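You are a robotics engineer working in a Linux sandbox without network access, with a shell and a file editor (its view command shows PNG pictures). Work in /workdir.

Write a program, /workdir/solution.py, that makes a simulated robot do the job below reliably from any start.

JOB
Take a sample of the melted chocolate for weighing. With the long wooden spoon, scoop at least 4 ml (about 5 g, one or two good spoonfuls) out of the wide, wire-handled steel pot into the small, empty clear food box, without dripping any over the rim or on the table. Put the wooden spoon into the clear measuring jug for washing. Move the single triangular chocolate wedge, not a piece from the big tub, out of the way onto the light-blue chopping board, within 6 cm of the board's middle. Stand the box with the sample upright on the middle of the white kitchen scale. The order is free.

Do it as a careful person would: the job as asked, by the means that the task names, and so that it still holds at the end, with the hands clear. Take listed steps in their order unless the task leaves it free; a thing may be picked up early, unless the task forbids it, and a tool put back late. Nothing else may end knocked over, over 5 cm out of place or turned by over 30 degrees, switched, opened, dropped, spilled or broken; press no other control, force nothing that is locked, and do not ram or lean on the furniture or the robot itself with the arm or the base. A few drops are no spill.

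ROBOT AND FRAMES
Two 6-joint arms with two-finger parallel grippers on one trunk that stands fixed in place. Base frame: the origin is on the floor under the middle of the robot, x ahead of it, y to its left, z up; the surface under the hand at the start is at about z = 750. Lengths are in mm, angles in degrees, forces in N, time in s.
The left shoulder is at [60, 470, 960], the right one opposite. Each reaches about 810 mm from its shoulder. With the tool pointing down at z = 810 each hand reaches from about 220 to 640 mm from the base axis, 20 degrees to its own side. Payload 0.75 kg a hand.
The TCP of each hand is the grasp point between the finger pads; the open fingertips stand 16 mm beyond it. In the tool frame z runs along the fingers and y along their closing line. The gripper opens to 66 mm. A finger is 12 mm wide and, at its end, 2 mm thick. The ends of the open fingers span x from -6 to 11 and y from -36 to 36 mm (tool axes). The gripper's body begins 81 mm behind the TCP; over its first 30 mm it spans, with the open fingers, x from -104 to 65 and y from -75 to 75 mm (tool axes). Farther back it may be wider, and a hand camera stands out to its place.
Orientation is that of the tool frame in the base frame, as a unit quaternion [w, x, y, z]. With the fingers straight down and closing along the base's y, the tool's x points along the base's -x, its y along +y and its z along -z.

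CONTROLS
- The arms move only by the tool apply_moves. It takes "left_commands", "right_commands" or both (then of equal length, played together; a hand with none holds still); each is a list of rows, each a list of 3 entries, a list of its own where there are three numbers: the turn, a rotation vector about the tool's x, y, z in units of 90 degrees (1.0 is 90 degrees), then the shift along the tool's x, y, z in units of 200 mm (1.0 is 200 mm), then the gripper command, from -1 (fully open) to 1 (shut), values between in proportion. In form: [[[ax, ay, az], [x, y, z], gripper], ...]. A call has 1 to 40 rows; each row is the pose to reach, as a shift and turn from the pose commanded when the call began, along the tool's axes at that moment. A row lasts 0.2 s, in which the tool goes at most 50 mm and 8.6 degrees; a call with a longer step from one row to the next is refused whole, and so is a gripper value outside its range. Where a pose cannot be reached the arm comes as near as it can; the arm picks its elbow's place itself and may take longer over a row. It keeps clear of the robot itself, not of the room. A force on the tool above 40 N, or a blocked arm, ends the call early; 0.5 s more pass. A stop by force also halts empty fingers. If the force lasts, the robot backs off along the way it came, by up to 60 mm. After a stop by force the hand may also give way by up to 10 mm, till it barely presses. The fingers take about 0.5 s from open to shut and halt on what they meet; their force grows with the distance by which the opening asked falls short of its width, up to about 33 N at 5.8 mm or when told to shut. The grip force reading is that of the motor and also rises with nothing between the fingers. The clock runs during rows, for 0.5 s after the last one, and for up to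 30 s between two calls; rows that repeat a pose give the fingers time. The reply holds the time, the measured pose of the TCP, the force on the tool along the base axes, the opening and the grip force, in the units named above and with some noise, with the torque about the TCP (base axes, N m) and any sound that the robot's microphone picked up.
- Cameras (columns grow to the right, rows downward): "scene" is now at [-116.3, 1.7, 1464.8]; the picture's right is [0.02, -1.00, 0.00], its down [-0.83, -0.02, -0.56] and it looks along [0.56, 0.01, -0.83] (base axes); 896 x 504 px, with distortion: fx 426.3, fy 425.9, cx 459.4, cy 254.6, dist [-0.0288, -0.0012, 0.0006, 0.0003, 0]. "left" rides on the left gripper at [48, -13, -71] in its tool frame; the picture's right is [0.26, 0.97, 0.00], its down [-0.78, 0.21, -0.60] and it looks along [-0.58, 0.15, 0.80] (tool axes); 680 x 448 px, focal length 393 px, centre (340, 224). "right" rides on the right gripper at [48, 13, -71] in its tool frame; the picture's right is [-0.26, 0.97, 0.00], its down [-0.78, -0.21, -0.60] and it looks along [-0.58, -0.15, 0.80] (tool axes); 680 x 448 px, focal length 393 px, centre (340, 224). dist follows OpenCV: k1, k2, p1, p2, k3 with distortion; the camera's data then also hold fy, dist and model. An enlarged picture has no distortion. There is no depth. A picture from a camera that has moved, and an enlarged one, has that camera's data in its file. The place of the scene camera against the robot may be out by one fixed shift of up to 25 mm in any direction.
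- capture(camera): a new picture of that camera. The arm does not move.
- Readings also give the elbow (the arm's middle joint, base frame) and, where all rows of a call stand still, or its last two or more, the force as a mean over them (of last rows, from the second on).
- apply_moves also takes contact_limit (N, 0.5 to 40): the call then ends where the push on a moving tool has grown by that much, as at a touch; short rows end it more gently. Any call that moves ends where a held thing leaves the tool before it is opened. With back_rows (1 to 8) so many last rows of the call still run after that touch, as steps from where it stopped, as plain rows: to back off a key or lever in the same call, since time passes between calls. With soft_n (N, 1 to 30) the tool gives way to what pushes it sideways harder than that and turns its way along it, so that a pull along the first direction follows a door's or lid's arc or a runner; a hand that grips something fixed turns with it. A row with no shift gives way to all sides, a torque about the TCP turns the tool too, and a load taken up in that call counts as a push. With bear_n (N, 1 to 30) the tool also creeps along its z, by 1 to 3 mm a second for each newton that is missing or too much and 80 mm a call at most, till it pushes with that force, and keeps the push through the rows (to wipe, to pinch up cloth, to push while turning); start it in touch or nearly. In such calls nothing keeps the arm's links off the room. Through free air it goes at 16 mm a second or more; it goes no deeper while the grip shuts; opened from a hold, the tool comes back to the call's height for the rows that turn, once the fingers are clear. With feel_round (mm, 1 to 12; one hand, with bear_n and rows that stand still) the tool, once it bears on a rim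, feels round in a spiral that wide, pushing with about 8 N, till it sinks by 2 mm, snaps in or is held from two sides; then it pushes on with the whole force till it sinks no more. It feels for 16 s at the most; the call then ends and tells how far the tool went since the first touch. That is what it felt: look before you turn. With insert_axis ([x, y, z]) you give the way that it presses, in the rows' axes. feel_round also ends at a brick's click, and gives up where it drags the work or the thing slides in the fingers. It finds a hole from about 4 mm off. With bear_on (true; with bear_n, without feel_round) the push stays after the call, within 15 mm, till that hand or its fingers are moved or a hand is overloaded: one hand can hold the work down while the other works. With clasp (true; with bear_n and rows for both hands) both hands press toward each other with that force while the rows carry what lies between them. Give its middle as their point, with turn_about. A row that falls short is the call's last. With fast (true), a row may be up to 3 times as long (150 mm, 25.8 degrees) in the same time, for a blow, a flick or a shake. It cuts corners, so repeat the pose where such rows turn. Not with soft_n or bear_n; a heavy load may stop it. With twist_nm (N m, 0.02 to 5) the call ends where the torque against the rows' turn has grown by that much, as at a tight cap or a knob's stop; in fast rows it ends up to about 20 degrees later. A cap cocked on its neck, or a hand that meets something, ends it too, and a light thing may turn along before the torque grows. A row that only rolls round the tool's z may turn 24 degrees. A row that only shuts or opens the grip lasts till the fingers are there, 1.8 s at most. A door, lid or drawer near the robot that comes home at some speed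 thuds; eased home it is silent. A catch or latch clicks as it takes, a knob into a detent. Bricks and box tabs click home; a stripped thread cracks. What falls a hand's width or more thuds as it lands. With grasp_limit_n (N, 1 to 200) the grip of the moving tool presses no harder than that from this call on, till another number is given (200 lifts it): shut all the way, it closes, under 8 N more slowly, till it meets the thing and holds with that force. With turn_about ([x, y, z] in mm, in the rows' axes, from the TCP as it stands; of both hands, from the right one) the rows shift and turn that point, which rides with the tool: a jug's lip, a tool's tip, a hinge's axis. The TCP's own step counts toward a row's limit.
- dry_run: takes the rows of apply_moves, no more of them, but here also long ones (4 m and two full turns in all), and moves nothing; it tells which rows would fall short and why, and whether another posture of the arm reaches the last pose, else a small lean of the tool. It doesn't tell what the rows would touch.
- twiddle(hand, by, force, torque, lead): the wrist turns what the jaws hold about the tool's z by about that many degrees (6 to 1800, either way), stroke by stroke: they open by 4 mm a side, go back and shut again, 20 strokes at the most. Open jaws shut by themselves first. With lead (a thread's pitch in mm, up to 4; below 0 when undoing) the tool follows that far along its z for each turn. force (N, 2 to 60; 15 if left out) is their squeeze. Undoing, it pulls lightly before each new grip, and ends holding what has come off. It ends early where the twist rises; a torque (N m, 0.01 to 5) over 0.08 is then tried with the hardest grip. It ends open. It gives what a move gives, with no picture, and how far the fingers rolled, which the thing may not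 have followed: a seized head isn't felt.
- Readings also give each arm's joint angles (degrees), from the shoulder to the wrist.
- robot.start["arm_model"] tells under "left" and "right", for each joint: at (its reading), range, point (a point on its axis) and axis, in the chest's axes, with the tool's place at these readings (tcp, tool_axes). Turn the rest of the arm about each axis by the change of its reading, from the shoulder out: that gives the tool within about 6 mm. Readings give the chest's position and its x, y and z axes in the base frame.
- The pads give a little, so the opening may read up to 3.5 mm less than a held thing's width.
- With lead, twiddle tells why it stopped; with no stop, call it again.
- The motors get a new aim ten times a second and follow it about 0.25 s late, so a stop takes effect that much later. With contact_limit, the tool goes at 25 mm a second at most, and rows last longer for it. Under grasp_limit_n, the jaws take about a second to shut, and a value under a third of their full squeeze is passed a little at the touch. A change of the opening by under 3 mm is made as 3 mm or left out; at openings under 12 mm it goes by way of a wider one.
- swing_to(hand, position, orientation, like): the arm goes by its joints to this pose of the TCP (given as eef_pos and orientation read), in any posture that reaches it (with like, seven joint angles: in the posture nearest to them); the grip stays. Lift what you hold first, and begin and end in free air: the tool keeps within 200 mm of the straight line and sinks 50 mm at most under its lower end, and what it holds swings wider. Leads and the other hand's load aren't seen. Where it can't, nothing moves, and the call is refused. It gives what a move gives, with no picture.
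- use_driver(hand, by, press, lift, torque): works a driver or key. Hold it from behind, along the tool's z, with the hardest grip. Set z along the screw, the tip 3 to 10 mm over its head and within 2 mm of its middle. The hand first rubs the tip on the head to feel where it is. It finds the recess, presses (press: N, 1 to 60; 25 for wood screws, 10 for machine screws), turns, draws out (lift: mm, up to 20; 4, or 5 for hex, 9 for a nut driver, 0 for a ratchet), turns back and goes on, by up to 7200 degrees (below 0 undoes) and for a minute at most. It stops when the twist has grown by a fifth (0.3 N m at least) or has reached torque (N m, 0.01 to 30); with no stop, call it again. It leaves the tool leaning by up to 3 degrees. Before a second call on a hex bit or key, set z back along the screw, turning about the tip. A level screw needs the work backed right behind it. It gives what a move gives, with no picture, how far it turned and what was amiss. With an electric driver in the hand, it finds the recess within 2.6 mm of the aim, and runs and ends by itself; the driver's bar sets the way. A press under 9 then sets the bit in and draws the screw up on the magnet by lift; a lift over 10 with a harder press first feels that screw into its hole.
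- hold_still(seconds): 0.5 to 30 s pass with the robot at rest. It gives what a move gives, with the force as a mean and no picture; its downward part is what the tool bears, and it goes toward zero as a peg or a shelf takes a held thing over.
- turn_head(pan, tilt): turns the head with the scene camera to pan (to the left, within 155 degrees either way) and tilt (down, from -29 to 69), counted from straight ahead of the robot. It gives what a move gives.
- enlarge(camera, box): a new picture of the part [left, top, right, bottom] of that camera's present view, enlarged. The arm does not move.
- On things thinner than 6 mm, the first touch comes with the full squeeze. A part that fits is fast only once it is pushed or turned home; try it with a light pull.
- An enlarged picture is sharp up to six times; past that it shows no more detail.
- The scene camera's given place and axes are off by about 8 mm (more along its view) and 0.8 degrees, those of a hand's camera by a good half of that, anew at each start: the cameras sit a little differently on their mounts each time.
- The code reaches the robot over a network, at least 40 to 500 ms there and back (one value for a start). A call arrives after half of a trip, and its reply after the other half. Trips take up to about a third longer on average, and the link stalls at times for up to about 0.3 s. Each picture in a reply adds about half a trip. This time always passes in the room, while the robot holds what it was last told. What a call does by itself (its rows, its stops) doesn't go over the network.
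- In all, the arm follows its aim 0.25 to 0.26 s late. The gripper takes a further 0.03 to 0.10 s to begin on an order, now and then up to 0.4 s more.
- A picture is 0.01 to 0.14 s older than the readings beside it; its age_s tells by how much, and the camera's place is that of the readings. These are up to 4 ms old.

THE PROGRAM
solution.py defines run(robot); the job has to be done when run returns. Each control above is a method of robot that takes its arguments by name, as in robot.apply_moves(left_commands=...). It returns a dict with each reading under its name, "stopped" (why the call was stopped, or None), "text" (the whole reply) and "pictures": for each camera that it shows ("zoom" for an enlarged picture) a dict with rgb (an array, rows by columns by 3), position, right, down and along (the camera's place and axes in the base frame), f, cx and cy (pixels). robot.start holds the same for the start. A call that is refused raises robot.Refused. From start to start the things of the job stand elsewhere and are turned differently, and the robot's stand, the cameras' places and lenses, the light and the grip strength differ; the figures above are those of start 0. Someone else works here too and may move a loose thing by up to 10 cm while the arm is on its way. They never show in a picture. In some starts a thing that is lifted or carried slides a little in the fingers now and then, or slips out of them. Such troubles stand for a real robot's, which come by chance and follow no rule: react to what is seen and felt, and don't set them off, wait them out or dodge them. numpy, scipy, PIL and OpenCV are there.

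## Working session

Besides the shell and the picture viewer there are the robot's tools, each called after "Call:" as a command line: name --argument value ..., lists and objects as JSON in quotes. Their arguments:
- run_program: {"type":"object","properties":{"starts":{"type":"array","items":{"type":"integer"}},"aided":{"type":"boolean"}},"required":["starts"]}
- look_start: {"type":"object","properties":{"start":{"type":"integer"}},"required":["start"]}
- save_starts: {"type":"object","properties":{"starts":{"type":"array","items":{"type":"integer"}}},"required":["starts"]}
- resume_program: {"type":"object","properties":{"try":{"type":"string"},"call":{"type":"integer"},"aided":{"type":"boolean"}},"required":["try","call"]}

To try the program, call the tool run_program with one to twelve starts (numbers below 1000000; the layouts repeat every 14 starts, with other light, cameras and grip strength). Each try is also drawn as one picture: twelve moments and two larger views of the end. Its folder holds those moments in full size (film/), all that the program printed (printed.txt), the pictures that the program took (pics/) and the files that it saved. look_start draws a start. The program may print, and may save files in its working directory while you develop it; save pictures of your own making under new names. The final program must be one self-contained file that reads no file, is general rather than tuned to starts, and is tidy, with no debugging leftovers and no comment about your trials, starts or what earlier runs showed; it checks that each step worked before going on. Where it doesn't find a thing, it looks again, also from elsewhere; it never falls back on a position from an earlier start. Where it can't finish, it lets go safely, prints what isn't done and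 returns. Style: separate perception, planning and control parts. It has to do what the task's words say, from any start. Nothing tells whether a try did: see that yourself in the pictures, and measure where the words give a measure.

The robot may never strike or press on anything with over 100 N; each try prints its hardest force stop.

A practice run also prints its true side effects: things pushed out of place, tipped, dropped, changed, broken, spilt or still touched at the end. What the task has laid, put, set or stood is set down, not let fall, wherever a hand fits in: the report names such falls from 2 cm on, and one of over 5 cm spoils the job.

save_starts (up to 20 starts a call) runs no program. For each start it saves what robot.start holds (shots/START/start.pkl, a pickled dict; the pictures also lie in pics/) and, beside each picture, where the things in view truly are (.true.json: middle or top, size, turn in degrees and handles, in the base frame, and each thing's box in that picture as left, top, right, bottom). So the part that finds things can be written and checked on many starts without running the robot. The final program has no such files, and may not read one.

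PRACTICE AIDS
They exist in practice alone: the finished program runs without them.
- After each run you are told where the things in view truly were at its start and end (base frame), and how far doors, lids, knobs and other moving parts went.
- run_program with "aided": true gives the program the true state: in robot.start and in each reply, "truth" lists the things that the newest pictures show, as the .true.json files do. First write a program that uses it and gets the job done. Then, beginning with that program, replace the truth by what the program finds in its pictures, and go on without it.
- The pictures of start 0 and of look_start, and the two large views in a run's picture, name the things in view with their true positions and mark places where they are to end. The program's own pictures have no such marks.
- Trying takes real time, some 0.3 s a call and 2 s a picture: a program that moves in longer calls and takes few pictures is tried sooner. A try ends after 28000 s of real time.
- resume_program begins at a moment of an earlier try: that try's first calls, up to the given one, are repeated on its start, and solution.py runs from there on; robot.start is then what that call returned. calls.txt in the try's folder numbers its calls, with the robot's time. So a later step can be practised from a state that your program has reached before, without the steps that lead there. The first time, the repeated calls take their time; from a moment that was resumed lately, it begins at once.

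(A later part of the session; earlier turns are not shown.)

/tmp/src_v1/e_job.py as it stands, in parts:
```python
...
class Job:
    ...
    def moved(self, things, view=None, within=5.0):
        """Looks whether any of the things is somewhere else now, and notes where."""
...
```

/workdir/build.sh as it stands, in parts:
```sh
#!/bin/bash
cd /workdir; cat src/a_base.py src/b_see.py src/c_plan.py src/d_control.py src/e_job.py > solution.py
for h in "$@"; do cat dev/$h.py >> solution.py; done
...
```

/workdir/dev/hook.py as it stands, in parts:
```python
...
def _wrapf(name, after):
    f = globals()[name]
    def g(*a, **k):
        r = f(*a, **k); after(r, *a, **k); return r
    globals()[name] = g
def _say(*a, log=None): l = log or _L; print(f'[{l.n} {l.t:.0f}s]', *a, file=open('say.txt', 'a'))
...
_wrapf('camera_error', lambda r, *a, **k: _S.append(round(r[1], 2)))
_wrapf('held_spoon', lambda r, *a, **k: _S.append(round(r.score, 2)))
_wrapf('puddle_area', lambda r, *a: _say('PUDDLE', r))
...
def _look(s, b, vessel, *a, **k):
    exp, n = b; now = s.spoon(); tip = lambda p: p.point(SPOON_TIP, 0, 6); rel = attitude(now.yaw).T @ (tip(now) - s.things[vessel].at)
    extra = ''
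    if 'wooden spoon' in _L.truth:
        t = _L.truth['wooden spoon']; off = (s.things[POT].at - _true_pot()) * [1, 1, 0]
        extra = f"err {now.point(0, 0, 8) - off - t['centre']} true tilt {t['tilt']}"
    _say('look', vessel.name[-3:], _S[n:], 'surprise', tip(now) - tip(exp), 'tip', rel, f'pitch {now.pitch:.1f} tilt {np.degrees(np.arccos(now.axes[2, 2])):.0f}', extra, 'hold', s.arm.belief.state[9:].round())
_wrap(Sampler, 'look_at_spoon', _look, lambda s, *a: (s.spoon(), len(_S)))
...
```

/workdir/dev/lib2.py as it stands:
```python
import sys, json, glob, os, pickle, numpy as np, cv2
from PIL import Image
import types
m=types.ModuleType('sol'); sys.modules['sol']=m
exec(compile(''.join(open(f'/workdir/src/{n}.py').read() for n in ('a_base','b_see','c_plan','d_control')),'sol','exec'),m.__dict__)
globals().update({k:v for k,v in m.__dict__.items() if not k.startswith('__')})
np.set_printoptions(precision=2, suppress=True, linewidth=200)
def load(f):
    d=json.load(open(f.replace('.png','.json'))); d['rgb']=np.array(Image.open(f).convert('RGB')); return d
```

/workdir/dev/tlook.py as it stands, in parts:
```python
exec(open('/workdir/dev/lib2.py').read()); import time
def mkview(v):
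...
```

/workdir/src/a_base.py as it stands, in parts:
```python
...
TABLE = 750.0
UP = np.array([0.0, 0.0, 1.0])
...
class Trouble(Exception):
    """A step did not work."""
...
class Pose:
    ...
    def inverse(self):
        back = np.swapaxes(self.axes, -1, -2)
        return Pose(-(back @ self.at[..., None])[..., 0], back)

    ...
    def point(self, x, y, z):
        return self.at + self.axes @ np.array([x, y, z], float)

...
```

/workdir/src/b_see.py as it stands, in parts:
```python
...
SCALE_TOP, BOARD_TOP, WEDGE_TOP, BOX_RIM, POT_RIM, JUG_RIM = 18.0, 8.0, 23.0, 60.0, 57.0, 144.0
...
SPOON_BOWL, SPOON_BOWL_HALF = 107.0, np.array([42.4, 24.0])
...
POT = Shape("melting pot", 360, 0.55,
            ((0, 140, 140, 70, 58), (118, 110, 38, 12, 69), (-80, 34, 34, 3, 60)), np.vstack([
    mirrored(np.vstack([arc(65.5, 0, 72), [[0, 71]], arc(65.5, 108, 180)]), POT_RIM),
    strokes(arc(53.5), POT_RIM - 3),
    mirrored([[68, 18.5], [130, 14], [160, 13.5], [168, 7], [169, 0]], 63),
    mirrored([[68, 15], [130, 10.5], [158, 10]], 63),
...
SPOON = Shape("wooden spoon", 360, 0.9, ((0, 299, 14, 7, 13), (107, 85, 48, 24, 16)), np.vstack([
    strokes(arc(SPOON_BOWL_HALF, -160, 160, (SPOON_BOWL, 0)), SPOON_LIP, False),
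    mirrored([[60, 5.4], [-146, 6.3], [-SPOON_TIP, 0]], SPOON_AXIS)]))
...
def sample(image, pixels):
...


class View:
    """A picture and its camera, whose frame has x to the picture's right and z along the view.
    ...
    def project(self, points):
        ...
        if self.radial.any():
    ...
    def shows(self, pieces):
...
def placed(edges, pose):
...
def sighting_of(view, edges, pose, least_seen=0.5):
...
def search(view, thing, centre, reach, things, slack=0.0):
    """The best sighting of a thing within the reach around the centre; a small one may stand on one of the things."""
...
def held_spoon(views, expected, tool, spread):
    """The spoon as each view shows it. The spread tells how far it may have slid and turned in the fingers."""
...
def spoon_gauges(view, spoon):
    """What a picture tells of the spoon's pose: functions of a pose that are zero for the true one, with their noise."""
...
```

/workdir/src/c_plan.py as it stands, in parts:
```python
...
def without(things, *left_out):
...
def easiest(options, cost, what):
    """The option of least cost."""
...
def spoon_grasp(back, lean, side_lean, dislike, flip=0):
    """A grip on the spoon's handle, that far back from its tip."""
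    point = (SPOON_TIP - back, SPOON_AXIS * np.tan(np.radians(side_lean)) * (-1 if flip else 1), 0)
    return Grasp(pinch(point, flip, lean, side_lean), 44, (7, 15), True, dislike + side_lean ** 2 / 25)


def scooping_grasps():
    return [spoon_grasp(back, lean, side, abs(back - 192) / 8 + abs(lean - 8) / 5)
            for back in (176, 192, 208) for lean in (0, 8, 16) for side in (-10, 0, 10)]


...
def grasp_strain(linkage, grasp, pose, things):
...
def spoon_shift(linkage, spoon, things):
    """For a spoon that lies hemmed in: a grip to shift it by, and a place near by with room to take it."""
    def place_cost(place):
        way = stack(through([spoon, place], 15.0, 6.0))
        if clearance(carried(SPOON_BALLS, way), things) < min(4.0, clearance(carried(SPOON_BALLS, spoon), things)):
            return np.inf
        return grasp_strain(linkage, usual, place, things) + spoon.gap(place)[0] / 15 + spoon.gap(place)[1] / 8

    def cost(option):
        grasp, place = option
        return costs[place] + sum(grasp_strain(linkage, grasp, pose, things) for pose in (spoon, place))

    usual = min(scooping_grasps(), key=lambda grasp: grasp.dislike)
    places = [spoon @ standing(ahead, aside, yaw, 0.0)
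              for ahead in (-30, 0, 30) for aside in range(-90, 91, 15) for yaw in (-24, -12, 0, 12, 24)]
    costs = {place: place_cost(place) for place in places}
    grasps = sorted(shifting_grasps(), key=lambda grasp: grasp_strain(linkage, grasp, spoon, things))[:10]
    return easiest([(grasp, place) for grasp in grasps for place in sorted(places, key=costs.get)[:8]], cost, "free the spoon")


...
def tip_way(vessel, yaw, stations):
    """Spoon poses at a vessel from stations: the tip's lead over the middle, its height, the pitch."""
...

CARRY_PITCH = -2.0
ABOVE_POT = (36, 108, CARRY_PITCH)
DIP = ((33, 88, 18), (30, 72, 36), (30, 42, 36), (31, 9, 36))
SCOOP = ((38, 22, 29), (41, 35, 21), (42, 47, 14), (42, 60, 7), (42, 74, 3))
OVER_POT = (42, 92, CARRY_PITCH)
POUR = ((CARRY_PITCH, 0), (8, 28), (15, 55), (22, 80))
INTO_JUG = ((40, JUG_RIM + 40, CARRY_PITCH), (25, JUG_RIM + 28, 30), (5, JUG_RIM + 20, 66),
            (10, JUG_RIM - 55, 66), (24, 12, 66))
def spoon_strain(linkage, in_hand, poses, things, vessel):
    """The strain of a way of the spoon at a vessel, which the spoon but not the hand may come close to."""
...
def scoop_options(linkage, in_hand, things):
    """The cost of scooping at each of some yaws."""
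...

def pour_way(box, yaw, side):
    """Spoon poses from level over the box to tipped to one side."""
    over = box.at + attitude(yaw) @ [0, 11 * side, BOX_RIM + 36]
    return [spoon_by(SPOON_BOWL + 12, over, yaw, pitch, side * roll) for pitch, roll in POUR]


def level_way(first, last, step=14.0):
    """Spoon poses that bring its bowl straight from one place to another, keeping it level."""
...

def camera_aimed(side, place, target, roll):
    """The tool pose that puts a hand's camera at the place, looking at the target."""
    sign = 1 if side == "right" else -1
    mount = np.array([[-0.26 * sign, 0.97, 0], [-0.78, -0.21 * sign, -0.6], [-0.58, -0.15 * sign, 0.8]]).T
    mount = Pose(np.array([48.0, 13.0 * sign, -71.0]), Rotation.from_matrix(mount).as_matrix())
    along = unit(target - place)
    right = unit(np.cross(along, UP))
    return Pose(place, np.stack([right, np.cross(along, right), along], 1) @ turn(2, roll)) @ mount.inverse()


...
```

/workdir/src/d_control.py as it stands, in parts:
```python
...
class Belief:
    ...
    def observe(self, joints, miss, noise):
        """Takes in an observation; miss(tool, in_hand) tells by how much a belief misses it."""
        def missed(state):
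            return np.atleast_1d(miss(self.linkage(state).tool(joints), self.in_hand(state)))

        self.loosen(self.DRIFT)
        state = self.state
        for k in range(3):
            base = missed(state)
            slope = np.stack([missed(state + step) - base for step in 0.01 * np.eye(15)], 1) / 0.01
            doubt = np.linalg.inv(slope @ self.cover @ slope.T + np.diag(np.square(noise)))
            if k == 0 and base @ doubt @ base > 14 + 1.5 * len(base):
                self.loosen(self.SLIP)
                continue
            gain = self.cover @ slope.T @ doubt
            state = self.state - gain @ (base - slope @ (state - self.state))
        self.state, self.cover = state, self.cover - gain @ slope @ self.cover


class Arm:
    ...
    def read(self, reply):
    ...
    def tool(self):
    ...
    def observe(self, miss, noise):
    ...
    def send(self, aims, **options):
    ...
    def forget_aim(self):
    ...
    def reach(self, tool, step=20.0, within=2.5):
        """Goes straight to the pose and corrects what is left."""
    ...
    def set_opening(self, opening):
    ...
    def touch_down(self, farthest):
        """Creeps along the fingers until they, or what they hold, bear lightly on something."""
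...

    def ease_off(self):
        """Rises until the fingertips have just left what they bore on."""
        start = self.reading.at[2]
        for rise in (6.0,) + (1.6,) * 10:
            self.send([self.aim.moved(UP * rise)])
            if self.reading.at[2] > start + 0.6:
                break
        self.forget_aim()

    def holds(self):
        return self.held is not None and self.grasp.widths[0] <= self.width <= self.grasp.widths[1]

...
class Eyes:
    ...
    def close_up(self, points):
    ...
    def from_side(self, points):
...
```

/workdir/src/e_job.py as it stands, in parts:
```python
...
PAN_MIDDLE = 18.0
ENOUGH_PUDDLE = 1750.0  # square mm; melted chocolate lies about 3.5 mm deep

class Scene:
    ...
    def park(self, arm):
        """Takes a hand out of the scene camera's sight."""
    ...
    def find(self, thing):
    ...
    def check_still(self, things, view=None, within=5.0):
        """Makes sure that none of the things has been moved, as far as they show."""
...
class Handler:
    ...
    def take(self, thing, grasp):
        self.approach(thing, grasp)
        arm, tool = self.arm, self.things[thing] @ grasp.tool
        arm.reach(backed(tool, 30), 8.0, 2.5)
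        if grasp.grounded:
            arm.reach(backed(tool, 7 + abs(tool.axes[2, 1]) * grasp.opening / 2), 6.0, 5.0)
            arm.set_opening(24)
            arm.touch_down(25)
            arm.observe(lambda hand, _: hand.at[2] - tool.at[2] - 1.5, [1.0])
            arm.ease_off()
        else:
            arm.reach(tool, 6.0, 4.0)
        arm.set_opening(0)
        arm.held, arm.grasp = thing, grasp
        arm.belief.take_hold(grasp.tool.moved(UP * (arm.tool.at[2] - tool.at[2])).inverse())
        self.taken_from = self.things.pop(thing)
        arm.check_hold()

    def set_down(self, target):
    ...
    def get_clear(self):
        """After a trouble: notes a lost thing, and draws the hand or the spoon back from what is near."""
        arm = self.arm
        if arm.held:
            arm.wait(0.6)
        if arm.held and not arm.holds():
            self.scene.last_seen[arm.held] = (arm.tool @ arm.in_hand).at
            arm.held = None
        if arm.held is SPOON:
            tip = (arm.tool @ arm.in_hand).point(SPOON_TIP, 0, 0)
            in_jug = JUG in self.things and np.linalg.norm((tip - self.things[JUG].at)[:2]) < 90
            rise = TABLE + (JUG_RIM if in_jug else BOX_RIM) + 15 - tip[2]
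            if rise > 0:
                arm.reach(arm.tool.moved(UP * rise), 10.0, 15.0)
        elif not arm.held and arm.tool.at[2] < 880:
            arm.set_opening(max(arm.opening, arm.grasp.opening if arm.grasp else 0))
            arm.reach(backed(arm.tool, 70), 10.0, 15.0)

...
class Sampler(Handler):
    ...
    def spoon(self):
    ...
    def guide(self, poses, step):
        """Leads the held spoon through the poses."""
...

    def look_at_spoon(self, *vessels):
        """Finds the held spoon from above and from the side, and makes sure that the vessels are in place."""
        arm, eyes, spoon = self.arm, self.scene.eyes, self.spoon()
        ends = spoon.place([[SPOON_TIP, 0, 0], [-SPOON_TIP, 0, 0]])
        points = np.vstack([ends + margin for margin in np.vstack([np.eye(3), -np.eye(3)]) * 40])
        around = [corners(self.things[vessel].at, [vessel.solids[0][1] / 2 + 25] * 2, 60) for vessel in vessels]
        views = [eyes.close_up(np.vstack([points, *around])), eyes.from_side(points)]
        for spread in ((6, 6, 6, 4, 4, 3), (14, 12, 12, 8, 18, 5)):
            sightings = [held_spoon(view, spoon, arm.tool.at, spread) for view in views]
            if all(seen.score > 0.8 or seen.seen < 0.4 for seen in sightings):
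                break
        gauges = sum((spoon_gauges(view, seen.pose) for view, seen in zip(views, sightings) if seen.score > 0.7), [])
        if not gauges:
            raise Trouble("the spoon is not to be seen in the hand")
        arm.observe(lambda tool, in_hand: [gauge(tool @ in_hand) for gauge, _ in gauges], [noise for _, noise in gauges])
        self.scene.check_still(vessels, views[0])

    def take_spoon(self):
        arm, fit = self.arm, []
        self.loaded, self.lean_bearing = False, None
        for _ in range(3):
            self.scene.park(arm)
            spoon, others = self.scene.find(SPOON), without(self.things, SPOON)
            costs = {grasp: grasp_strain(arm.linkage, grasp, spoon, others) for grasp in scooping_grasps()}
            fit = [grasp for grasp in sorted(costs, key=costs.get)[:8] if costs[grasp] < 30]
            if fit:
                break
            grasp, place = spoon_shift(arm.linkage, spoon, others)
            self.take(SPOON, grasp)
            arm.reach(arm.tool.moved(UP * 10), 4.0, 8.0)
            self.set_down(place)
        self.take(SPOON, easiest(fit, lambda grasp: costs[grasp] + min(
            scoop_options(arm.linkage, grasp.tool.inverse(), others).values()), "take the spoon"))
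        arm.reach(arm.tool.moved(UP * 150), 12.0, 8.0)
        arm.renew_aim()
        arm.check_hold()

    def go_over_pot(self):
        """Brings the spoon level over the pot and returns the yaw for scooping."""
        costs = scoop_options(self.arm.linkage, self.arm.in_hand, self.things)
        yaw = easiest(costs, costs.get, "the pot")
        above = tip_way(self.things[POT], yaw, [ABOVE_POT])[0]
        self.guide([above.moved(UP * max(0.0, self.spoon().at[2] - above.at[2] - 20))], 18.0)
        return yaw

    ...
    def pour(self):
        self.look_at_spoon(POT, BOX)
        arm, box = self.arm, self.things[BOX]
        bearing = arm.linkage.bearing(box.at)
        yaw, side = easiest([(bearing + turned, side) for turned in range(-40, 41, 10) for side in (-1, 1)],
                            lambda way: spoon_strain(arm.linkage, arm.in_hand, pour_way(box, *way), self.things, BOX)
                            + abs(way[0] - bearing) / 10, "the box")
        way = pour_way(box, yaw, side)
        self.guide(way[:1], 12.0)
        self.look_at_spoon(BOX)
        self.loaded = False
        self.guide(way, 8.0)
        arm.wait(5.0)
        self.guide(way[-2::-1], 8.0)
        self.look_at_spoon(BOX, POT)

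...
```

View /tmp/m.png

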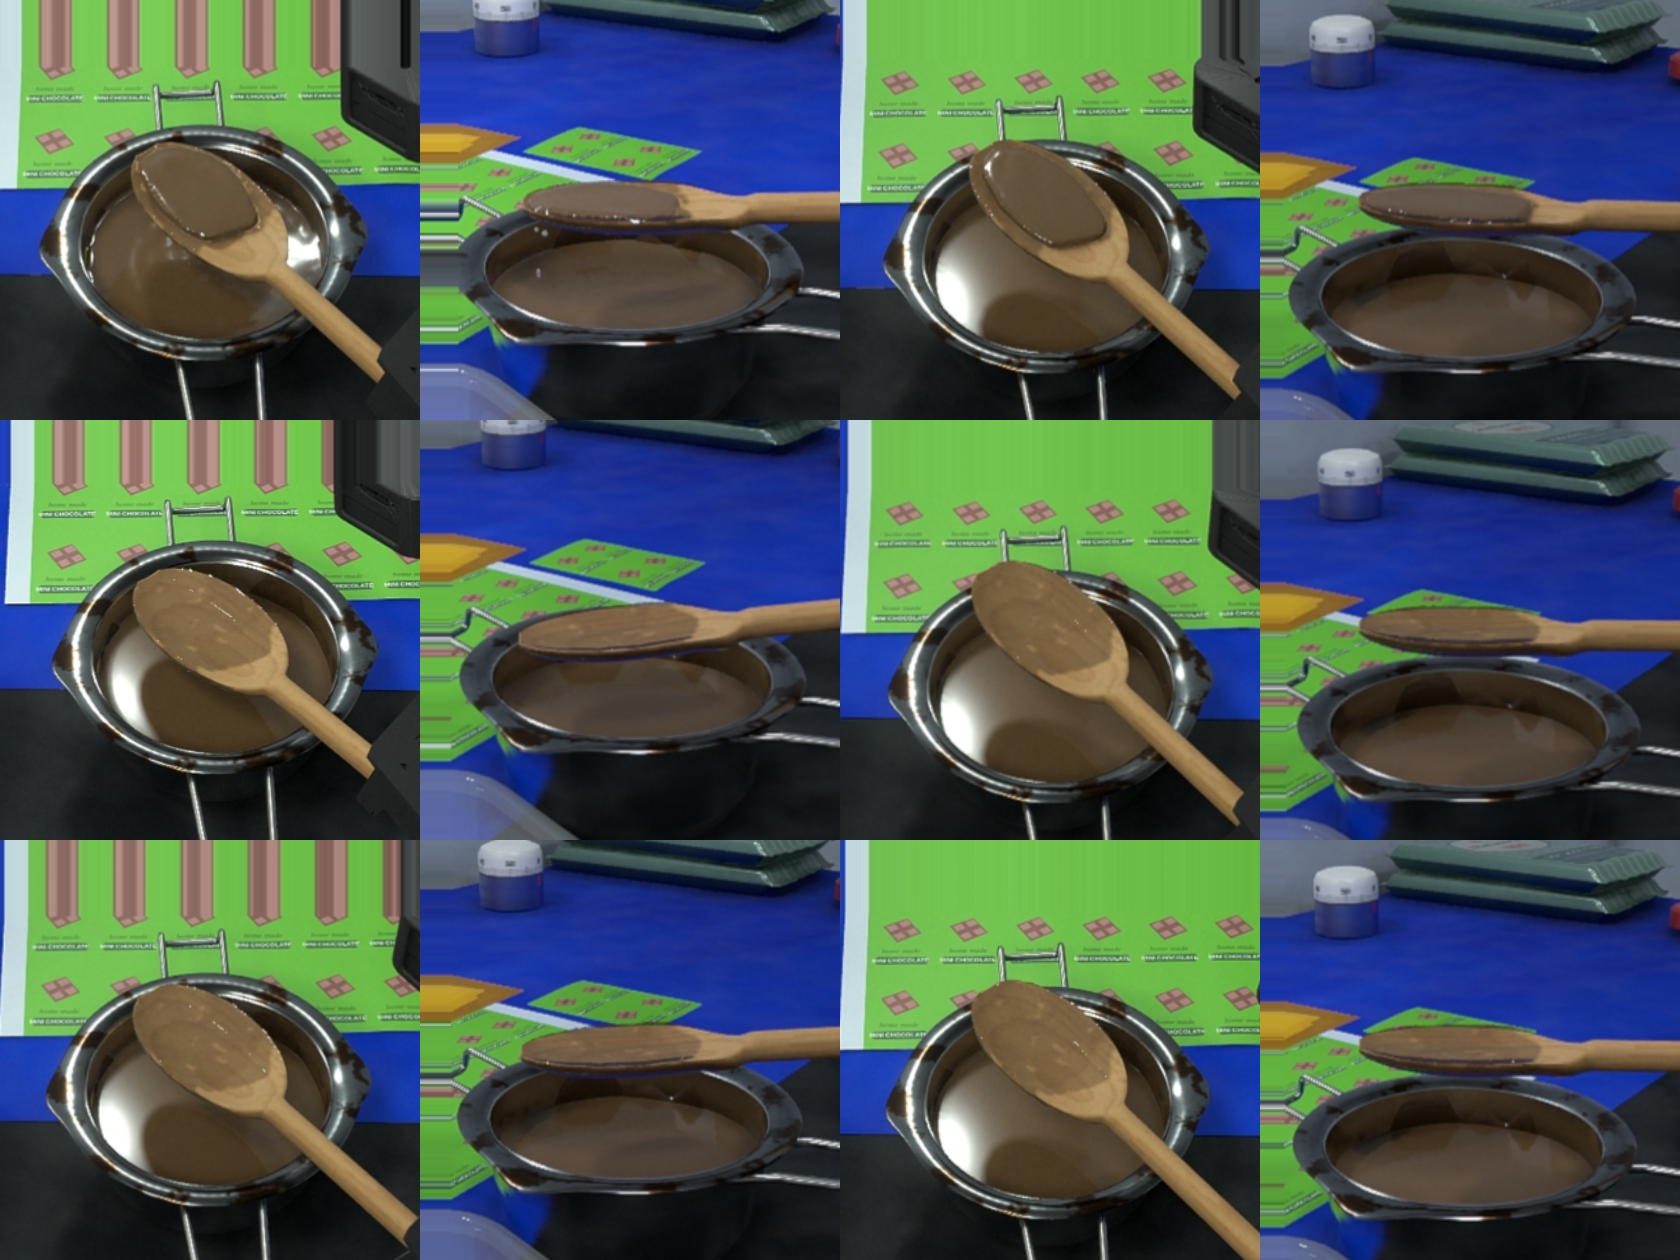

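```bash
cd /workdir; python3 - <<'E'
def sub(f,pairs):
    s=open(f).read()
    for a,b in pairs:
        assert s.count(a)==1,(f,a,s.count(a)); s=s.replace(a,b)
    open(f,'w').write(s)
s=open('src/d_control.py').read()
a=s.index('    def ease_off(self):'); b=s.index('    def holds(self):')
s=s[:a]+'''    def ease_off(self):
        """Takes the weight off the fingertips without lifting them."""
        self.send([self.aim.moved(UP * 6.0)])
        self.forget_aim()

'''+s[b:]
s=s.replace("for k in range(3):\n            base = missed","for k in range(4):\n            base = missed")
open('src/d_control.py','w').write(s)
sub('src/c_plan.py',[
("dislike + side_lean ** 2 / 25)","dislike + side_lean ** 2 / 40)"),
('''    return [spoon_grasp(back, lean, side, abs(back - 192) / 8 + abs(lean - 8) / 5)
            for back in (176, 192, 208) for lean in (0, 8, 16) for side in (-10, 0, 10)]''',
'''    """The less the fingers lean, the deeper the handle lies between them."""
    return [spoon_grasp(back, lean, side, abs(back - 192) / 10 + lean ** 2 / 50)
            for back in (176, 192, 208, 224) for lean in (0, 8, 16) for side in range(-15, 11, 5)]'''),
("usual = min(scooping_grasps(), key=lambda grasp: grasp.dislike)","usual = spoon_grasp(192, 8, 0, 0)"),
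('''CARRY_PITCH = -2.0
ABOVE_POT = (36, 108, CARRY_PITCH)
DIP = ((33, 88, 18), (30, 72, 36), (30, 42, 36), (31, 9, 36))
SCOOP = ((38, 22, 29), (41, 35, 21), (42, 47, 14), (42, 60, 7), (42, 74, 3))
OVER_POT = (42, 92, CARRY_PITCH)
POUR = ((CARRY_PITCH, 0), (8, 28), (15, 55), (22, 80))
INTO_JUG = ((40, JUG_RIM + 40, CARRY_PITCH),''','''FULL_PITCH, EMPTY_PITCH = 1.0, 8.0  # the bowl stays the lowest part, so nothing runs down the handle
ABOVE_POT = (36, 120, EMPTY_PITCH)
DIP = ((33, 92, 20), (30, 72, 36), (30, 42, 36), (31, 10, 36))
SCOOP = ((37, 12, 31), (42, 22, 26), (44, 35, 19), (42, 47, 13), (42, 60, 7), (42, 74, 3))
OVER_POT = (42, 92, FULL_PITCH)
POUR = ((FULL_PITCH, 0), (8, 28), (15, 55), (22, 80))
INTO_JUG = ((40, JUG_RIM + 34, EMPTY_PITCH),'''),
('''def camera_aimed(''','''def level_transit(linkage, in_hand, first, last, things):
    """Spoon poses that lead across to the last one, as high up as is needed."""
    def way(rise):
        height = max(pose.point(SPOON_BOWL, 0, 0)[2] for pose in (first, last)) + rise
        return [pose.moved(UP * max(0.0, height - pose.point(SPOON_BOWL, 0, 0)[2])) for pose in (first, last)]

    def cost(rise):
        return spoon_strain(linkage, in_hand, level_way(*way(rise), 25.0), things, None) + abs(rise) / 4

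    return way(easiest(range(0, 140, 20), cost, "carry the spoon")) + [last]


def camera_aimed('''),
])
sub('src/e_job.py',[
("ENOUGH_PUDDLE = 1750.0  # square mm; melted chocolate lies about 3.5 mm deep","ENOUGH_PUDDLE = 1150.0  # square mm; melted chocolate lies about 4 mm deep"),
('''            arm.set_opening(24)
            arm.touch_down(25)
            arm.observe(lambda hand, _: hand.at[2] - tool.at[2] - 1.5, [1.0])
            arm.ease_off()
''','''            for opening in (24, 16):
                arm.set_opening(opening)
                arm.touch_down(25)
                arm.ease_off()
            arm.observe(lambda hand, _: hand.at[2] - tool.at[2] - 1.0, [1.0])
'''),
("rise = TABLE + (JUG_RIM if in_jug else BOX_RIM) + 15 - tip[2]","rise = TABLE + (JUG_RIM if in_jug else BOX_RIM) + 40 - tip[2]"),
('''        points = np.vstack([ends + margin for margin in np.vstack([np.eye(3), -np.eye(3)]) * 40])
''',''),
('''        views = [eyes.close_up(np.vstack([points, *around])), eyes.from_side(points)]
        for spread in ((6, 6, 6, 4, 4, 3), (14, 12, 12, 8, 18, 5)):
            sightings = [held_spoon(view, spoon, arm.tool.at, spread) for view in views]
            if all(seen.score > 0.8 or seen.seen < 0.4 for seen in sightings):
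                break
        gauges = sum((spoon_gauges(view, seen.pose) for view, seen in zip(views, sightings) if seen.score > 0.7), [])
        if not gauges:
            raise Trouble("the spoon is not to be seen in the hand")
''','''        for margin, spread in ((45, (12, 6, 6, 10, 16, 3)), (130, (25, 12, 12, 25, 35, 5))):
            points = np.vstack([ends + side * margin for side in np.vstack([np.eye(3), -np.eye(3)])])
            above = eyes.close_up(np.vstack([points, *around]))
            views = [view for view in (above, eyes.from_side(points)) if view.shows(placed(SPOON.edges, spoon)).mean() > 0.35]
            sightings = held_spoon(views, spoon, arm.tool, spread) if views else []
            scores = [sighting.score for sighting in sightings]
            if scores and min(scores) > 0.8 and max(scores) > 0.95:
                break
        else:
            raise Trouble("the spoon is not to be seen in the hand")
        gauges = sum((spoon_gauges(view, sighting.pose) for view, sighting in zip(views, sightings)), [])
'''),
("self.scene.check_still(vessels, views[0])","self.scene.check_still(vessels, above)"),
("sorted(costs, key=costs.get)[:8] if costs[grasp] < 30]","sorted(costs, key=costs.get)[:12] if costs[grasp] < 30]"),
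("arm.reach(arm.tool.moved(UP * 150), 12.0, 8.0)","arm.reach(arm.tool.moved(UP * 165), 12.0, 8.0)"),
('''        above = tip_way(self.things[POT], yaw, [ABOVE_POT])[0]
        self.guide([above.moved(UP * max(0.0, self.spoon().at[2] - above.at[2] - 20))], 18.0)
        return yaw''','''        self.guide(self.transit(tip_way(self.things[POT], yaw, [ABOVE_POT])[0])[:-1], 18.0)
        return yaw'''),
('''    def look_at_spoon(self''','''    def transit(self, last):
        return level_transit(self.arm.linkage, self.arm.in_hand, self.spoon(), last, self.things)

    def look_at_spoon(self'''),
("        self.guide(way[:1], 12.0)\n","        self.guide(self.transit(way[0]), 12.0)\n"),
])
s=open('dev/hook.py').read()
s=s.replace("_wrapf('held_spoon', lambda r, *a, **k: _S.append(round(r.score, 2)))","_wrapf('held_spoon', lambda r, *a, **k: _S.extend(f'{x.score:.2f}/{x.seen:.1f}' for x in r))")
s=s.replace("_say('look', vessel.name[-3:], _S[n:],","_say('look', vessel.name[-3:], *_S[n:],")
open('dev/hook.py','w').write(s)
E
./build.sh hook; timeout 550 python3 dev/simplan.py
```

```text
0 245s cpu 1s looks:94-100 wedge[-8,-7 z0.47,-0.03] move_w:20-94 spoon[-61,2 z0.14,-0.26] add_sp:45-106 add_sp:47-106 spoon_:55-105 gap 24 away:94-105 d box[0,-42 z0.00,0.00] weigh_:45-94
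1 231s cpu 1s looks:94-100 wedge[-12,-2 z0.32,0.34] move_w:40-94 spoon[-47,1 z0.28,-0.08] add_sp:37-107 add_sp:38-107 spoon_:59-107 gap 31 away:94-107 d box[0,-42 z0.00,0.00] weigh_:47-94
2 235s cpu 1s looks:94-100 wedge[-12,-2 z0.32,0.34] move_w:44-94 spoon[-47,1 z0.28,-0.08] add_sp:35-103 add_sp:38-103 spoon_:60-99 gap 22 away:94-99 d box[0,-42 z0.00,0.00] weigh_:47-94
3 243s cpu 1s looks:94-100 wedge[-8,-7 z0.47,-0.03] move_w:20-94 spoon[-45,-1 z0.14,0.09] add_sp:23-105 add_sp:45-105 spoon_:65-105 gap 61 away:94-105 d box[0,-42 z0.00,0.00] weigh_:45-94
4 242s cpu 2s looks:94-100 wedge[-12,-2 z0.32,0.34] move_w:44-94 spoon[-47,1 z0.28,-0.08] add_sp:35-103 add_sp:40-103 spoon_:60-99 gap 22 away:94-99 d box[0,-42 z0.00,0.00] weigh_:43-94
5 232s cpu 1s looks:94-100 wedge[-12,-2 z0.32,0.34] move_w:44-94 spoon[-47,1 z0.28,-0.08] add_sp:38-107 add_sp:38-107 spoon_:59-106 gap 28 away:94-106 d box[0,-42 z0.00,0.00] weigh_:47-94
6 248s cpu 2s looks:94-100 wedge[-12,-2 z0.32,0.34] move_w:44-94 spoon[-45,2 z0.14,-0.17] add_sp:46-109 add_sp:46-109 spoon_:61-105 gap 18 away:94-105 d box[0,-42 z0.00,0.00] weigh_:43-94
7 249s cpu 2s looks:94-100 wedge[-12,-2 z0.32,0.34] move_w:44-94 spoon[-61,0 z0.14,0.00] add_sp:49-110 add_sp:49-110 spoon_:68-102 gap 81 away:94-102 d box[0,-42 z0.00,0.00] weigh_:43-94
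8 233s cpu 1s looks:94-100 wedge[-12,-2 z0.32,0.34] move_w:40-94 spoon[-63,2 z0.28,-0.17] add_sp:39-107 add_sp:39-107 spoon_:58-101 gap 31 away:94-101 d box[0,-42 z0.00,0.00] weigh_:51-94
9 236s cpu 1s looks:94-100 wedge[-12,-2 z0.32,0.34] move_w:40-94 spoon[-79,0 z0.28,0.00] add_sp:29-107 add_sp:36-107 spoon_:59-106 gap 48 away:94-106 d box[0,-42 z0.00,0.00] weigh_:51-94
10 60s cpu 1s looks:94-100 wedge[-12,-2 z0.32,0.34] move_w:44-94 FAIL add_spoonful no free way to take the spoon
11 229s cpu 1s looks:94-100 wedge[-12,-2 z0.32,0.34] move_w:44-94 spoon[-63,2 z0.28,-0.25] add_sp:46-106 add_sp:46-106 spoon_:53-102 gap 24 away:94-102 d box[0,-42 z0.00,0.00] weigh_:47-94
12 241s cpu 1s looks:94-100 wedge[-12,-2 z0.32,0.34] move_w:44-94 spoon[-61,0 z0.14,0.00] add_sp:49-110 add_sp:49-110 spoon_:68-107 gap 84 away:94-107 d box[0,-42 z0.00,0.00] weigh_:47-94
13 233s cpu 1s looks:94-100 wedge[-12,-2 z0.32,0.34] move_w:40-94 spoon[-61,-1 z0.14,0.09] add_sp:30-108 add_sp:51-108 spoon_:70-100 gap 73 away:94-100 d box[0,-42 z0.00,0.00] weigh_:47-94
```

```bash
cd /workdir; cat > dev/ed.py <<'E'
def sub(f,*pairs):
    f='/workdir/'+f; s=open(f).read()
    for a,b in pairs:
        assert s.count(a)==1,(f,a,s.count(a)); s=s.replace(a,b)
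    open(f,'w').write(s)
def between(f,a,b,new):
    f='/workdir/'+f; s=open(f).read(); i=s.index(a); j=s.index(b,i); open(f,'w').write(s[:i]+new+s[j:])
E
python3 - <<'E'
exec(open('/workdir/dev/ed.py').read())
sub('src/c_plan.py',('''def pour_way(''','''def best_scooping_grasp(linkage, spoon, things):
    """The grip that is easiest to take and to scoop with, or None if the spoon lies hemmed in."""
    costs = {grasp: grasp_strain(linkage, grasp, spoon, things) for grasp in scooping_grasps()}
    best, least = None, 45.0
    for grasp in sorted(costs, key=costs.get):
        if costs[grasp] < min(least, 30):
            cost = costs[grasp] + min(scoop_options(linkage, grasp.tool.inverse(), things).values())
            if cost < least:
                best, least = grasp, cost
    return best


def pour_way('''))
between('src/e_job.py','    def take_spoon(self):','        arm.reach(arm.tool.moved(UP * 165)','''    def take_spoon(self):
        arm = self.arm
        self.loaded, self.lean_bearing = False, None
        for _ in range(3):
            self.scene.park(arm)
            spoon, others = self.scene.find(SPOON), without(self.things, SPOON)
            grasp = best_scooping_grasp(arm.linkage, spoon, others)
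            if grasp:
                break
            grasp, place = spoon_shift(arm.linkage, spoon, others)
            self.take(SPOON, grasp)
            arm.reach(arm.tool.moved(UP * 10), 4.0, 8.0)
            self.set_down(place)
        else:
            raise Trouble("no free way to take the spoon")
        self.take(SPOON, grasp)
''')
E
./build.sh hook; timeout 550 python3 dev/simplan.py | cut -c1-150
cat > /tmp/c.py <<'E'
exec(open('/workdir/dev/lib2.py').read())
for f in sorted(glob.glob('/workdir/runs/012_start*/pics/*_zoom.png'))[:4]+sorted(glob.glob('/workdir/runs/021_start25/pics/*_zoom.png'))[:4]: print(f,json.load(open(f.replace('.png','.json')))['along'])
E
python3 /tmp/c.py; cat dev/t8.py | head -30
```

```text
0 245s cpu 1s looks:94-100 wedge[-8,-7 z0.47,-0.03] move_w:20-94 spoon[-61,2 z0.14,-0.26] add_sp:45-106 add_sp:47-106 spoon_:55-105 gap 24 away:94-105
1 231s cpu 1s looks:94-100 wedge[-12,-2 z0.32,0.34] move_w:40-94 spoon[-47,1 z0.28,-0.08] add_sp:37-107 add_sp:38-107 spoon_:59-107 gap 31 away:94-107
2 235s cpu 1s looks:94-100 wedge[-12,-2 z0.32,0.34] move_w:44-94 spoon[-47,1 z0.28,-0.08] add_sp:35-103 add_sp:38-103 spoon_:60-99 gap 22 away:94-99 d
3 243s cpu 1s looks:94-100 wedge[-8,-7 z0.47,-0.03] move_w:20-94 spoon[-45,-1 z0.14,0.09] add_sp:23-105 add_sp:45-105 spoon_:65-105 gap 61 away:94-105
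4 242s cpu 1s looks:94-100 wedge[-12,-2 z0.32,0.34] move_w:44-94 spoon[-47,1 z0.28,-0.08] add_sp:35-103 add_sp:40-103 spoon_:60-99 gap 22 away:94-99 d
5 231s cpu 1s looks:94-100 wedge[-12,-2 z0.32,0.34] move_w:44-94 spoon[-63,0 z0.28,0.00] add_sp:34-107 add_sp:39-107 spoon_:59-104 gap 35 away:94-104 
6 250s cpu 1s looks:94-100 wedge[-12,-2 z0.32,0.34] move_w:44-94 spoon[-47,1 z0.28,-0.08] add_sp:40-103 add_sp:40-103 spoon_:60-99 gap 22 away:94-99 d
7 249s cpu 2s looks:94-100 wedge[-12,-2 z0.32,0.34] move_w:44-94 spoon[-47,0 z0.28,0.00] add_sp:37-101 add_sp:37-101 spoon_:58-104 gap 26 away:94-104 
8 233s cpu 1s looks:94-100 wedge[-12,-2 z0.32,0.34] move_w:40-94 spoon[-63,2 z0.28,-0.17] add_sp:39-107 add_sp:39-107 spoon_:58-101 gap 31 away:94-101
9 236s cpu 1s looks:94-100 wedge[-12,-2 z0.32,0.34] move_w:40-94 spoon[-79,0 z0.28,0.00] add_sp:29-107 add_sp:36-107 spoon_:59-106 gap 48 away:94-106 
10 243s cpu 2s looks:94-100 wedge[-12,-2 z0.32,0.34] move_w:44-94 spoon[-63,-1 z0.28,0.08] add_sp:21-107 add_sp:38-107 spoon_:59-106 gap 71 away:94-10
11 229s cpu 1s looks:94-100 wedge[-12,-2 z0.32,0.34] move_w:44-94 spoon[-63,2 z0.28,-0.25] add_sp:46-106 add_sp:46-106 spoon_:53-102 gap 24 away:94-10
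12 244s cpu 1s looks:94-100 wedge[-12,-2 z0.32,0.34] move_w:44-94 spoon[-47,0 z0.28,0.00] add_sp:37-101 add_sp:37-101 spoon_:58-102 gap 26 away:94-102
13 232s cpu 1s looks:94-100 wedge[-12,-2 z0.32,0.34] move_w:40-94 spoon[-47,-1 z0.28,0.08] add_sp:24-107 add_sp:38-107 spoon_:59-106 gap 71 away:94-10
/workdir/runs/012_start14/pics/006_zoom.png [0.5749, 0.0007, -0.8182]
/workdir/runs/012_start14/pics/007_zoom.png [0.5749, 0.0007, -0.8182]
/workdir/runs/012_start14/pics/008_zoom.png [0.5749, 0.0007, -0.8182]
/workdir/runs/012_start14/pics/009_zoom.png [0.5749, 0.0007, -0.8182]
/workdir/runs/021_start25/pics/006_zoom.png [0.5727, -0.0011, -0.8197]
/workdir/runs/021_start25/pics/007_zoom.png [0.5727, -0.0011, -0.8197]
/workdir/runs/021_start25/pics/008_zoom.png [0.5727, -0.0011, -0.8197]
/workdir/runs/021_start25/pics/009_zoom.png [0.5727, -0.0011, -0.8197]
src=open('/workdir/dev/t7.py').read().split('ims=[]')[0]; exec(src)
from scipy.optimize import minimize
# shape: bowl x, half x, half y, lip z, slope, belly, r neck, r butt, butt x, egg
S0=np.array([107,42.5,23.7,11.5,0,12,5.2,6,-149.5,0.,5.5,6,0.,5.5])
def pieces_of(line): return np.stack([line[:-1],line[1:]],1)
def outline(S,eye):
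    cx,hx,hy,lip,slope,belly,r0,r1,bx,egg,v0,v1,curve,rm=S
    half=np.array([hx,hy,belly]); centre=np.array([cx,0,lip])
    def bowl(p):
        p=p.copy(); p[...,1]*=1+egg*p[...,0]; p=p*half; p[...,2]+=slope*p[...,0]+curve*(p[...,0]/hx)**2; return p+centre
    t=np.radians(np.arange(-160,161,8.)); rim=pieces_of(np.stack([np.cos(t),np.sin(t),0*t],1))
    n=unit((eye-centre)/half); a=unit(np.cross(n,[0,0,1.])); b=np.cross(n,a); t=np.radians(np.arange(0,361,8.))
    sil=pieces_of(np.cos(t)[:,None]*a+np.sin(t)[:,None]*b); m=sil.mean(1); sil=sil[(m[:,2]<-0.3)&(m[:,0]>-0.85)]
    across=unit(np.cross([1,0,0],eye-[0,0,6]))
    x=np.arange(58,bx+r1,-6.); r=np.hypot(np.interp(x,[bx,-45,58],[r1,rm,r0])*across[1],np.interp(x,[bx,-45,58],[v1,rm+(v0+v1-r0-r1)/2,v0])*across[2]); ax=np.stack([x,0*x,0*x+6],1)
    t=np.radians(np.arange(-75,76,25.)); cap=np.array([bx+r1,0,6])+r1*(np.sin(t)[:,None]*across-np.cos(t)[:,None]*[1,0,0])
    return np.vstack([bowl(rim),bowl(sil),pieces_of(ax+r[:,None]*across),pieces_of(ax-r[:,None]*across),pieces_of(cap)])
def fit(S,views,exp,grip,spread,first=True):
    for k in range(2):
        eds=[]
        for v in views:
            e=outline(S,exp.inverse().place(v.camera.at[None])[0]); eds.append(e[v.shows(placed(e,exp))])
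        def poses(b):
            spin=exp.axes@from_rotvec(b[:,3:])@exp.axes.T; return Pose(grip+b[:,:3]+spin@(exp.at-grip),spin@exp.axes)
        def sc(b,nar): 
            p=poses(b); return [v.support(placed(e,p),4*max(nar,.15)/v.pixel_size(exp.at)).sum(-1)/max(len(e),30) for v,e in zip(views,eds)]
        me=lambda b,n:np.mean(sc(b,n),0)
        if k==0 and first: best,_=best_fit(me,spread)
        else: best=climb(lambda b,n:me(b,0.35*n),np.zeros(6),[1.5,1.5,1.5,3,.8,.8],16,200)
        f=poses(best[None]); s=[float(x[0]) for x in sc(best[None],0)]; exp=Pose(f.at[0],f.axes[0])
```

```bash
cd /workdir; cat > /tmp/c.py <<'E'
exec(open('/workdir/dev/lib2.py').read())
TP=(((450, 200), (260, 220)), ((430, -200), (260, 240)))
def rep(f):
    v=View(load(f)); c=v.camera.at+v.camera.axes[:,2]*0
    best=max((search(v,SPOON,c,r,{}) for c,r in TP),key=lambda s:s.score)
    pts=best.pose.place([[x,0,12] for x in range(-140,135,10)]); rgb=sample(v.rgb,v.project(pts))+1
    side=[sample(v.rgb,v.project(best.pose.place([[x,y,0] for x in range(-140,60,10)])))+1 for y in(-14,14)]
    rb=np.log(rgb[:,0]/rgb[:,2]); rg=np.log(rgb[:,0]/rgb[:,1]); bs=sighting_of(v,SPOON.edges[:55],best.pose).score
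    print(f[14:],best.pose.at[:2].round(),round(best.pose.yaw),f'{best.score:.2f} bowl {bs:.2f} seen {best.seen:.2f} rb',np.percentile(rb,[10,50,90]),'rg',np.percentile(rg,[10,50,90]),np.median(rgb,0).round(),flush=True)
for d in sorted(glob.glob('/workdir/runs/012_start*'))[:12]: rep(d+'/pics/008_zoom.png')
for d in ('019_start15','021_start14','021_start25'):
    for f in sorted(glob.glob(f'/workdir/runs/{d}/pics/*_zoom.png'))[-3:-1]: rep(f)
E
timeout 550 python3 /tmp/c.py
```

```text
012_start14/pics/008_zoom.png [529. 136.] -94 1.06 bowl 0.23 seen 0.49 rb [-0.34  0.    0.  ] rg [-0.25  0.    0.  ] [1. 1. 1.]
012_start15/pics/008_zoom.png [475. 228.] 1 0.57 bowl 0.50 seen 0.83 rb [-0.25 -0.17  1.03] rg [-0.2  -0.11  0.4 ] [13. 15. 16.]
012_start16/pics/008_zoom.png [300. 210.] -180 0.56 bowl -0.04 seen 0.78 rb [-0.25 -0.18  0.  ] rg [-0.15 -0.08  0.  ] [16. 18. 19.]
012_start17/pics/008_zoom.png [447.  25.] -91 0.74 bowl 0.00 seen 0.49 rb [0.   0.   1.25] rg [0.   0.   0.55] [17. 30. 26.]
012_start18/pics/008_zoom.png [413. 203.] 0 0.74 bowl 0.31 seen 0.39 rb [-0.15  0.    0.  ] rg [-0.14  0.    0.  ] [7. 8. 8.]
012_start19/pics/008_zoom.png [414. 392.] 1 0.61 bowl 0.41 seen 0.79 rb [0.   0.03 1.03] rg [-0.05 -0.04  0.41] [172. 178. 168.]
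012_start20/pics/008_zoom.png [528. 177.] -94 0.98 bowl 0.23 seen 0.44 rb [-0.19  0.    0.  ] rg [-0.2  0.   0. ] [1. 1. 1.]
012_start21/pics/008_zoom.png [434. 215.] 0 0.83 bowl 0.17 seen 0.55 rb [-0.28 -0.14  0.  ] rg [-0.33 -0.13  0.  ] [6. 8. 8.]
012_start22/pics/008_zoom.png [485. 218.] 0 0.81 bowl 0.31 seen 0.56 rb [-0.28 -0.08  0.  ] rg [-0.31 -0.12  0.  ] [6. 8. 7.]
012_start23/pics/008_zoom.png [294. 121.] -178 0.70 bowl 0.00 seen 0.64 rb [-0.17 -0.09  0.  ] rg [-0.12 -0.09  0.  ] [68. 77. 78.]
012_start24/pics/008_zoom.png [431. 221.] 1 0.56 bowl 0.33 seen 0.81 rb [-0.31 -0.15  1.06] rg [-0.24 -0.15  0.41] [ 8. 10. 10.]
012_start25/pics/008_zoom.png [416. 229.] 1 0.75 bowl 0.05 seen 0.52 rb [-0.23  0.    1.04] rg [-0.2   0.    0.41] [ 9. 11. 11.]
019_start15/pics/149_zoom.png [251.  50.] -90 0.96 bowl 0.00 seen 0.55 rb [-0.46 -0.34  0.  ] rg [-0.34 -0.21  0.  ] [5. 7. 8.]
019_start15/pics/150_zoom.png [603. 190.] -93 1.09 bowl 0.18 seen 0.80 rb [-0.28 -0.27  0.  ] rg [-0.23 -0.22  0.  ] [133. 164. 177.]
021_start14/pics/246_zoom.png [ 508. -154.] -89 0.98 bowl 0.18 seen 0.69 rb [0.   0.06 0.23] rg [-0.54 -0.44  0.  ] [ 75. 118.  64.]
021_start14/pics/247_zoom.png [646.  36.] 1 0.82 bowl 0.26 seen 1.00 rb [-0.19 -0.15 -0.05] rg [-0.16 -0.06 -0.02] [110. 125. 130.]
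021_start25/pics/306_zoom.png [576.  87.] -179 1.02 bowl 0.39 seen 1.00 rb [-1.7  -0.12 -0.11] rg [-0.67 -0.1  -0.1 ] [200. 221. 225.]
021_start25/pics/307_zoom.png [577.  87.] -179 1.02 bowl 0.40 seen 1.00 rb [-1.71 -0.12 -0.11] rg [-0.69 -0.1  -0.1 ] [204. 227. 230.]
```

```bash
cd /workdir; sed -i "s#/pics/008_zoom.png')#/pics/009_zoom.png')#; /^for d in ('019/,\$d" /tmp/c.py; sed -i 's/for c,r in TP)/for c,r in TP[1:])/' /tmp/c.py; timeout 550 python3 /tmp/c.py
```

```text
012_start14/pics/009_zoom.png [362.  41.] 62 0.16 bowl 0.45 seen 0.15 rb [0. 0. 0.] rg [0. 0. 0.] [1. 1. 1.]
012_start15/pics/009_zoom.png [340.  42.] 77 0.00 bowl 0.00 seen 0.03 rb [0. 0. 0.] rg [0. 0. 0.] [1. 1. 1.]
012_start16/pics/009_zoom.png [351.  43.] 92 0.00 bowl 0.00 seen 0.02 rb [0. 0. 0.] rg [0. 0. 0.] [1. 1. 1.]
012_start17/pics/009_zoom.png [360.  41.] 61 0.11 bowl 0.32 seen 0.12 rb [0. 0. 0.] rg [0. 0. 0.] [1. 1. 1.]
012_start18/pics/009_zoom.png [521.  47.] -95 0.52 bowl 0.00 seen 0.60 rb [-0.2   0.    0.33] rg [-0.45 -0.07  0.07] [104. 105.  96.]
012_start19/pics/009_zoom.png [347.  44.] -85 0.01 bowl 0.00 seen 0.06 rb [0. 0. 0.] rg [0. 0. 0.] [1. 1. 1.]
012_start20/pics/009_zoom.png [330.  42.] 90 0.00 bowl 0.01 seen 0.03 rb [0. 0. 0.] rg [0. 0. 0.] [1. 1. 1.]
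012_start21/pics/009_zoom.png [456.  46.] -90 0.53 bowl 0.00 seen 0.27 rb [-0.35  0.    0.06] rg [-0.16 -0.    0.  ] [18. 24. 31.]
012_start22/pics/009_zoom.png [584.  32.] 93 0.53 bowl 0.42 seen 0.55 rb [-0.04  0.    1.08] rg [-0.55  0.    0.41] [21. 55. 56.]
012_start23/pics/009_zoom.png [389.  39.] 97 0.01 bowl 0.02 seen 0.03 rb [0. 0. 0.] rg [0. 0. 0.] [1. 1. 1.]
012_start24/pics/009_zoom.png [302.  46.] 85 0.00 bowl 0.01 seen 0.03 rb [0. 0. 0.] rg [0. 0. 0.] [1. 1. 1.]
012_start25/pics/009_zoom.png [646.  45.] -96 0.40 bowl 0.00 seen 0.56 rb [-0.04  0.    1.45] rg [-0.56  0.    0.49] [37. 25.  7.]
```

```bash
cd /workdir; ls runs/012_start14/pics/*.png | xargs -n1 basename | tr '\n' ' '; python3 - <<'E'
exec(open('/workdir/dev/lib2.py').read())
for f in sorted(glob.glob('/workdir/runs/012_start14/pics/*.png'))[3:]:
    v=View(load(f)); p=v.project(np.array([[370,-230,750.]])); print(f[-12:],v.rgb.shape,v.focal,p)
E
```

```text
000_left.png 000_right.png 000_scene.png 005_scene.png 006_zoom.png 007_zoom.png 008_zoom.png 009_zoom.png 010_zoom.png 011_zoom.png 012_zoom.png 013_zoom.png 014_zoom.png 05_scene.png (504, 896, 3) [415.8 415.5] [[570.12 262.24]]
006_zoom.png (506, 896, 3) [919.6 919.6] [[977.57 313.16]]
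007_zoom.png (506, 896, 3) [832.8 832.8] [[417.61 308.66]]
008_zoom.png (506, 896, 3) [1652.4 1652.4] [[1397.    241.91]]
009_zoom.png (506, 896, 3) [3268.7 3268.7] [[2289.87  342.25]]
010_zoom.png (506, 896, 3) [2171.3 2171.3] [[1394.66  658.72]]
011_zoom.png (506, 896, 3) [1689.6 1689.6] [[1067.7  249.8]]
012_zoom.png (506, 896, 3) [1349.4 1349.4] [[664.03 287.9 ]]
013_zoom.png (506, 896, 3) [1324.8 1324.8] [[395.87 239.14]]
014_zoom.png (506, 896, 3) [1437.5 1437.5] [[159.64 317.03]]
```

```bash
cd /workdir; sed -i "s#/pics/009_zoom.png')#/pics/007_zoom.png')#" /tmp/c.py; timeout 550 python3 /tmp/c.py
```

```text
012_start14/pics/007_zoom.png [ 371. -223.] 0 1.29 bowl 1.15 seen 1.00 rb [0.5  0.54 0.59] rg [0.16 0.18 0.21] [147. 124.  87.]
012_start15/pics/007_zoom.png [ 445. -166.] 0 1.30 bowl 1.14 seen 1.00 rb [0.55 0.58 0.63] rg [0.18 0.19 0.21] [178. 147. 100.]
012_start16/pics/007_zoom.png [ 377. -188.] 0 1.30 bowl 1.17 seen 1.00 rb [0.56 0.59 0.65] rg [0.22 0.24 0.26] [189. 148. 104.]
012_start17/pics/007_zoom.png [ 364. -229.] 0 1.32 bowl 1.19 seen 1.00 rb [0.83 0.84 0.9 ] rg [0.35 0.37 0.39] [186. 129.  80.]
012_start18/pics/007_zoom.png [452.  46.] -90 0.46 bowl 0.00 seen 0.31 rb [0.   0.   1.11] rg [0.   0.   0.43] [1. 1. 1.]
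012_start19/pics/007_zoom.png [ 448. -156.] 0 1.26 bowl 1.12 seen 1.00 rb [0.65 0.68 0.73] rg [0.2  0.22 0.24] [162. 130.  82.]
012_start20/pics/007_zoom.png [ 257. -169.] -98 1.13 bowl 0.89 seen 1.00 rb [0.59 0.63 0.72] rg [0.2  0.21 0.24] [172. 139.  90.]
012_start21/pics/007_zoom.png [219.  47.] -90 0.47 bowl 0.00 seen 0.40 rb [-0.1  0.   0. ] rg [-0.1  0.   0. ] [1. 1. 1.]
012_start22/pics/007_zoom.png [253.  47.] -90 0.48 bowl 0.00 seen 0.20 rb [-0.33  0.    0.  ] rg [-0.35  0.    0.  ] [1. 1. 1.]
012_start23/pics/007_zoom.png [ 406. -177.] 0 1.25 bowl 1.07 seen 1.00 rb [0.57 0.6  0.65] rg [0.18 0.19 0.21] [209. 173. 116.]
012_start24/pics/007_zoom.png [ 402. -176.] 1 1.32 bowl 1.19 seen 1.00 rb [0.57 0.6  0.65] rg [0.18 0.2  0.21] [158. 129.  86.]
012_start25/pics/007_zoom.png [509.  46.] -93 0.41 bowl 0.00 seen 0.32 rb [-0.23  0.    0.  ] rg [-0.22  0.    0.  ] [1. 1. 1.]
```

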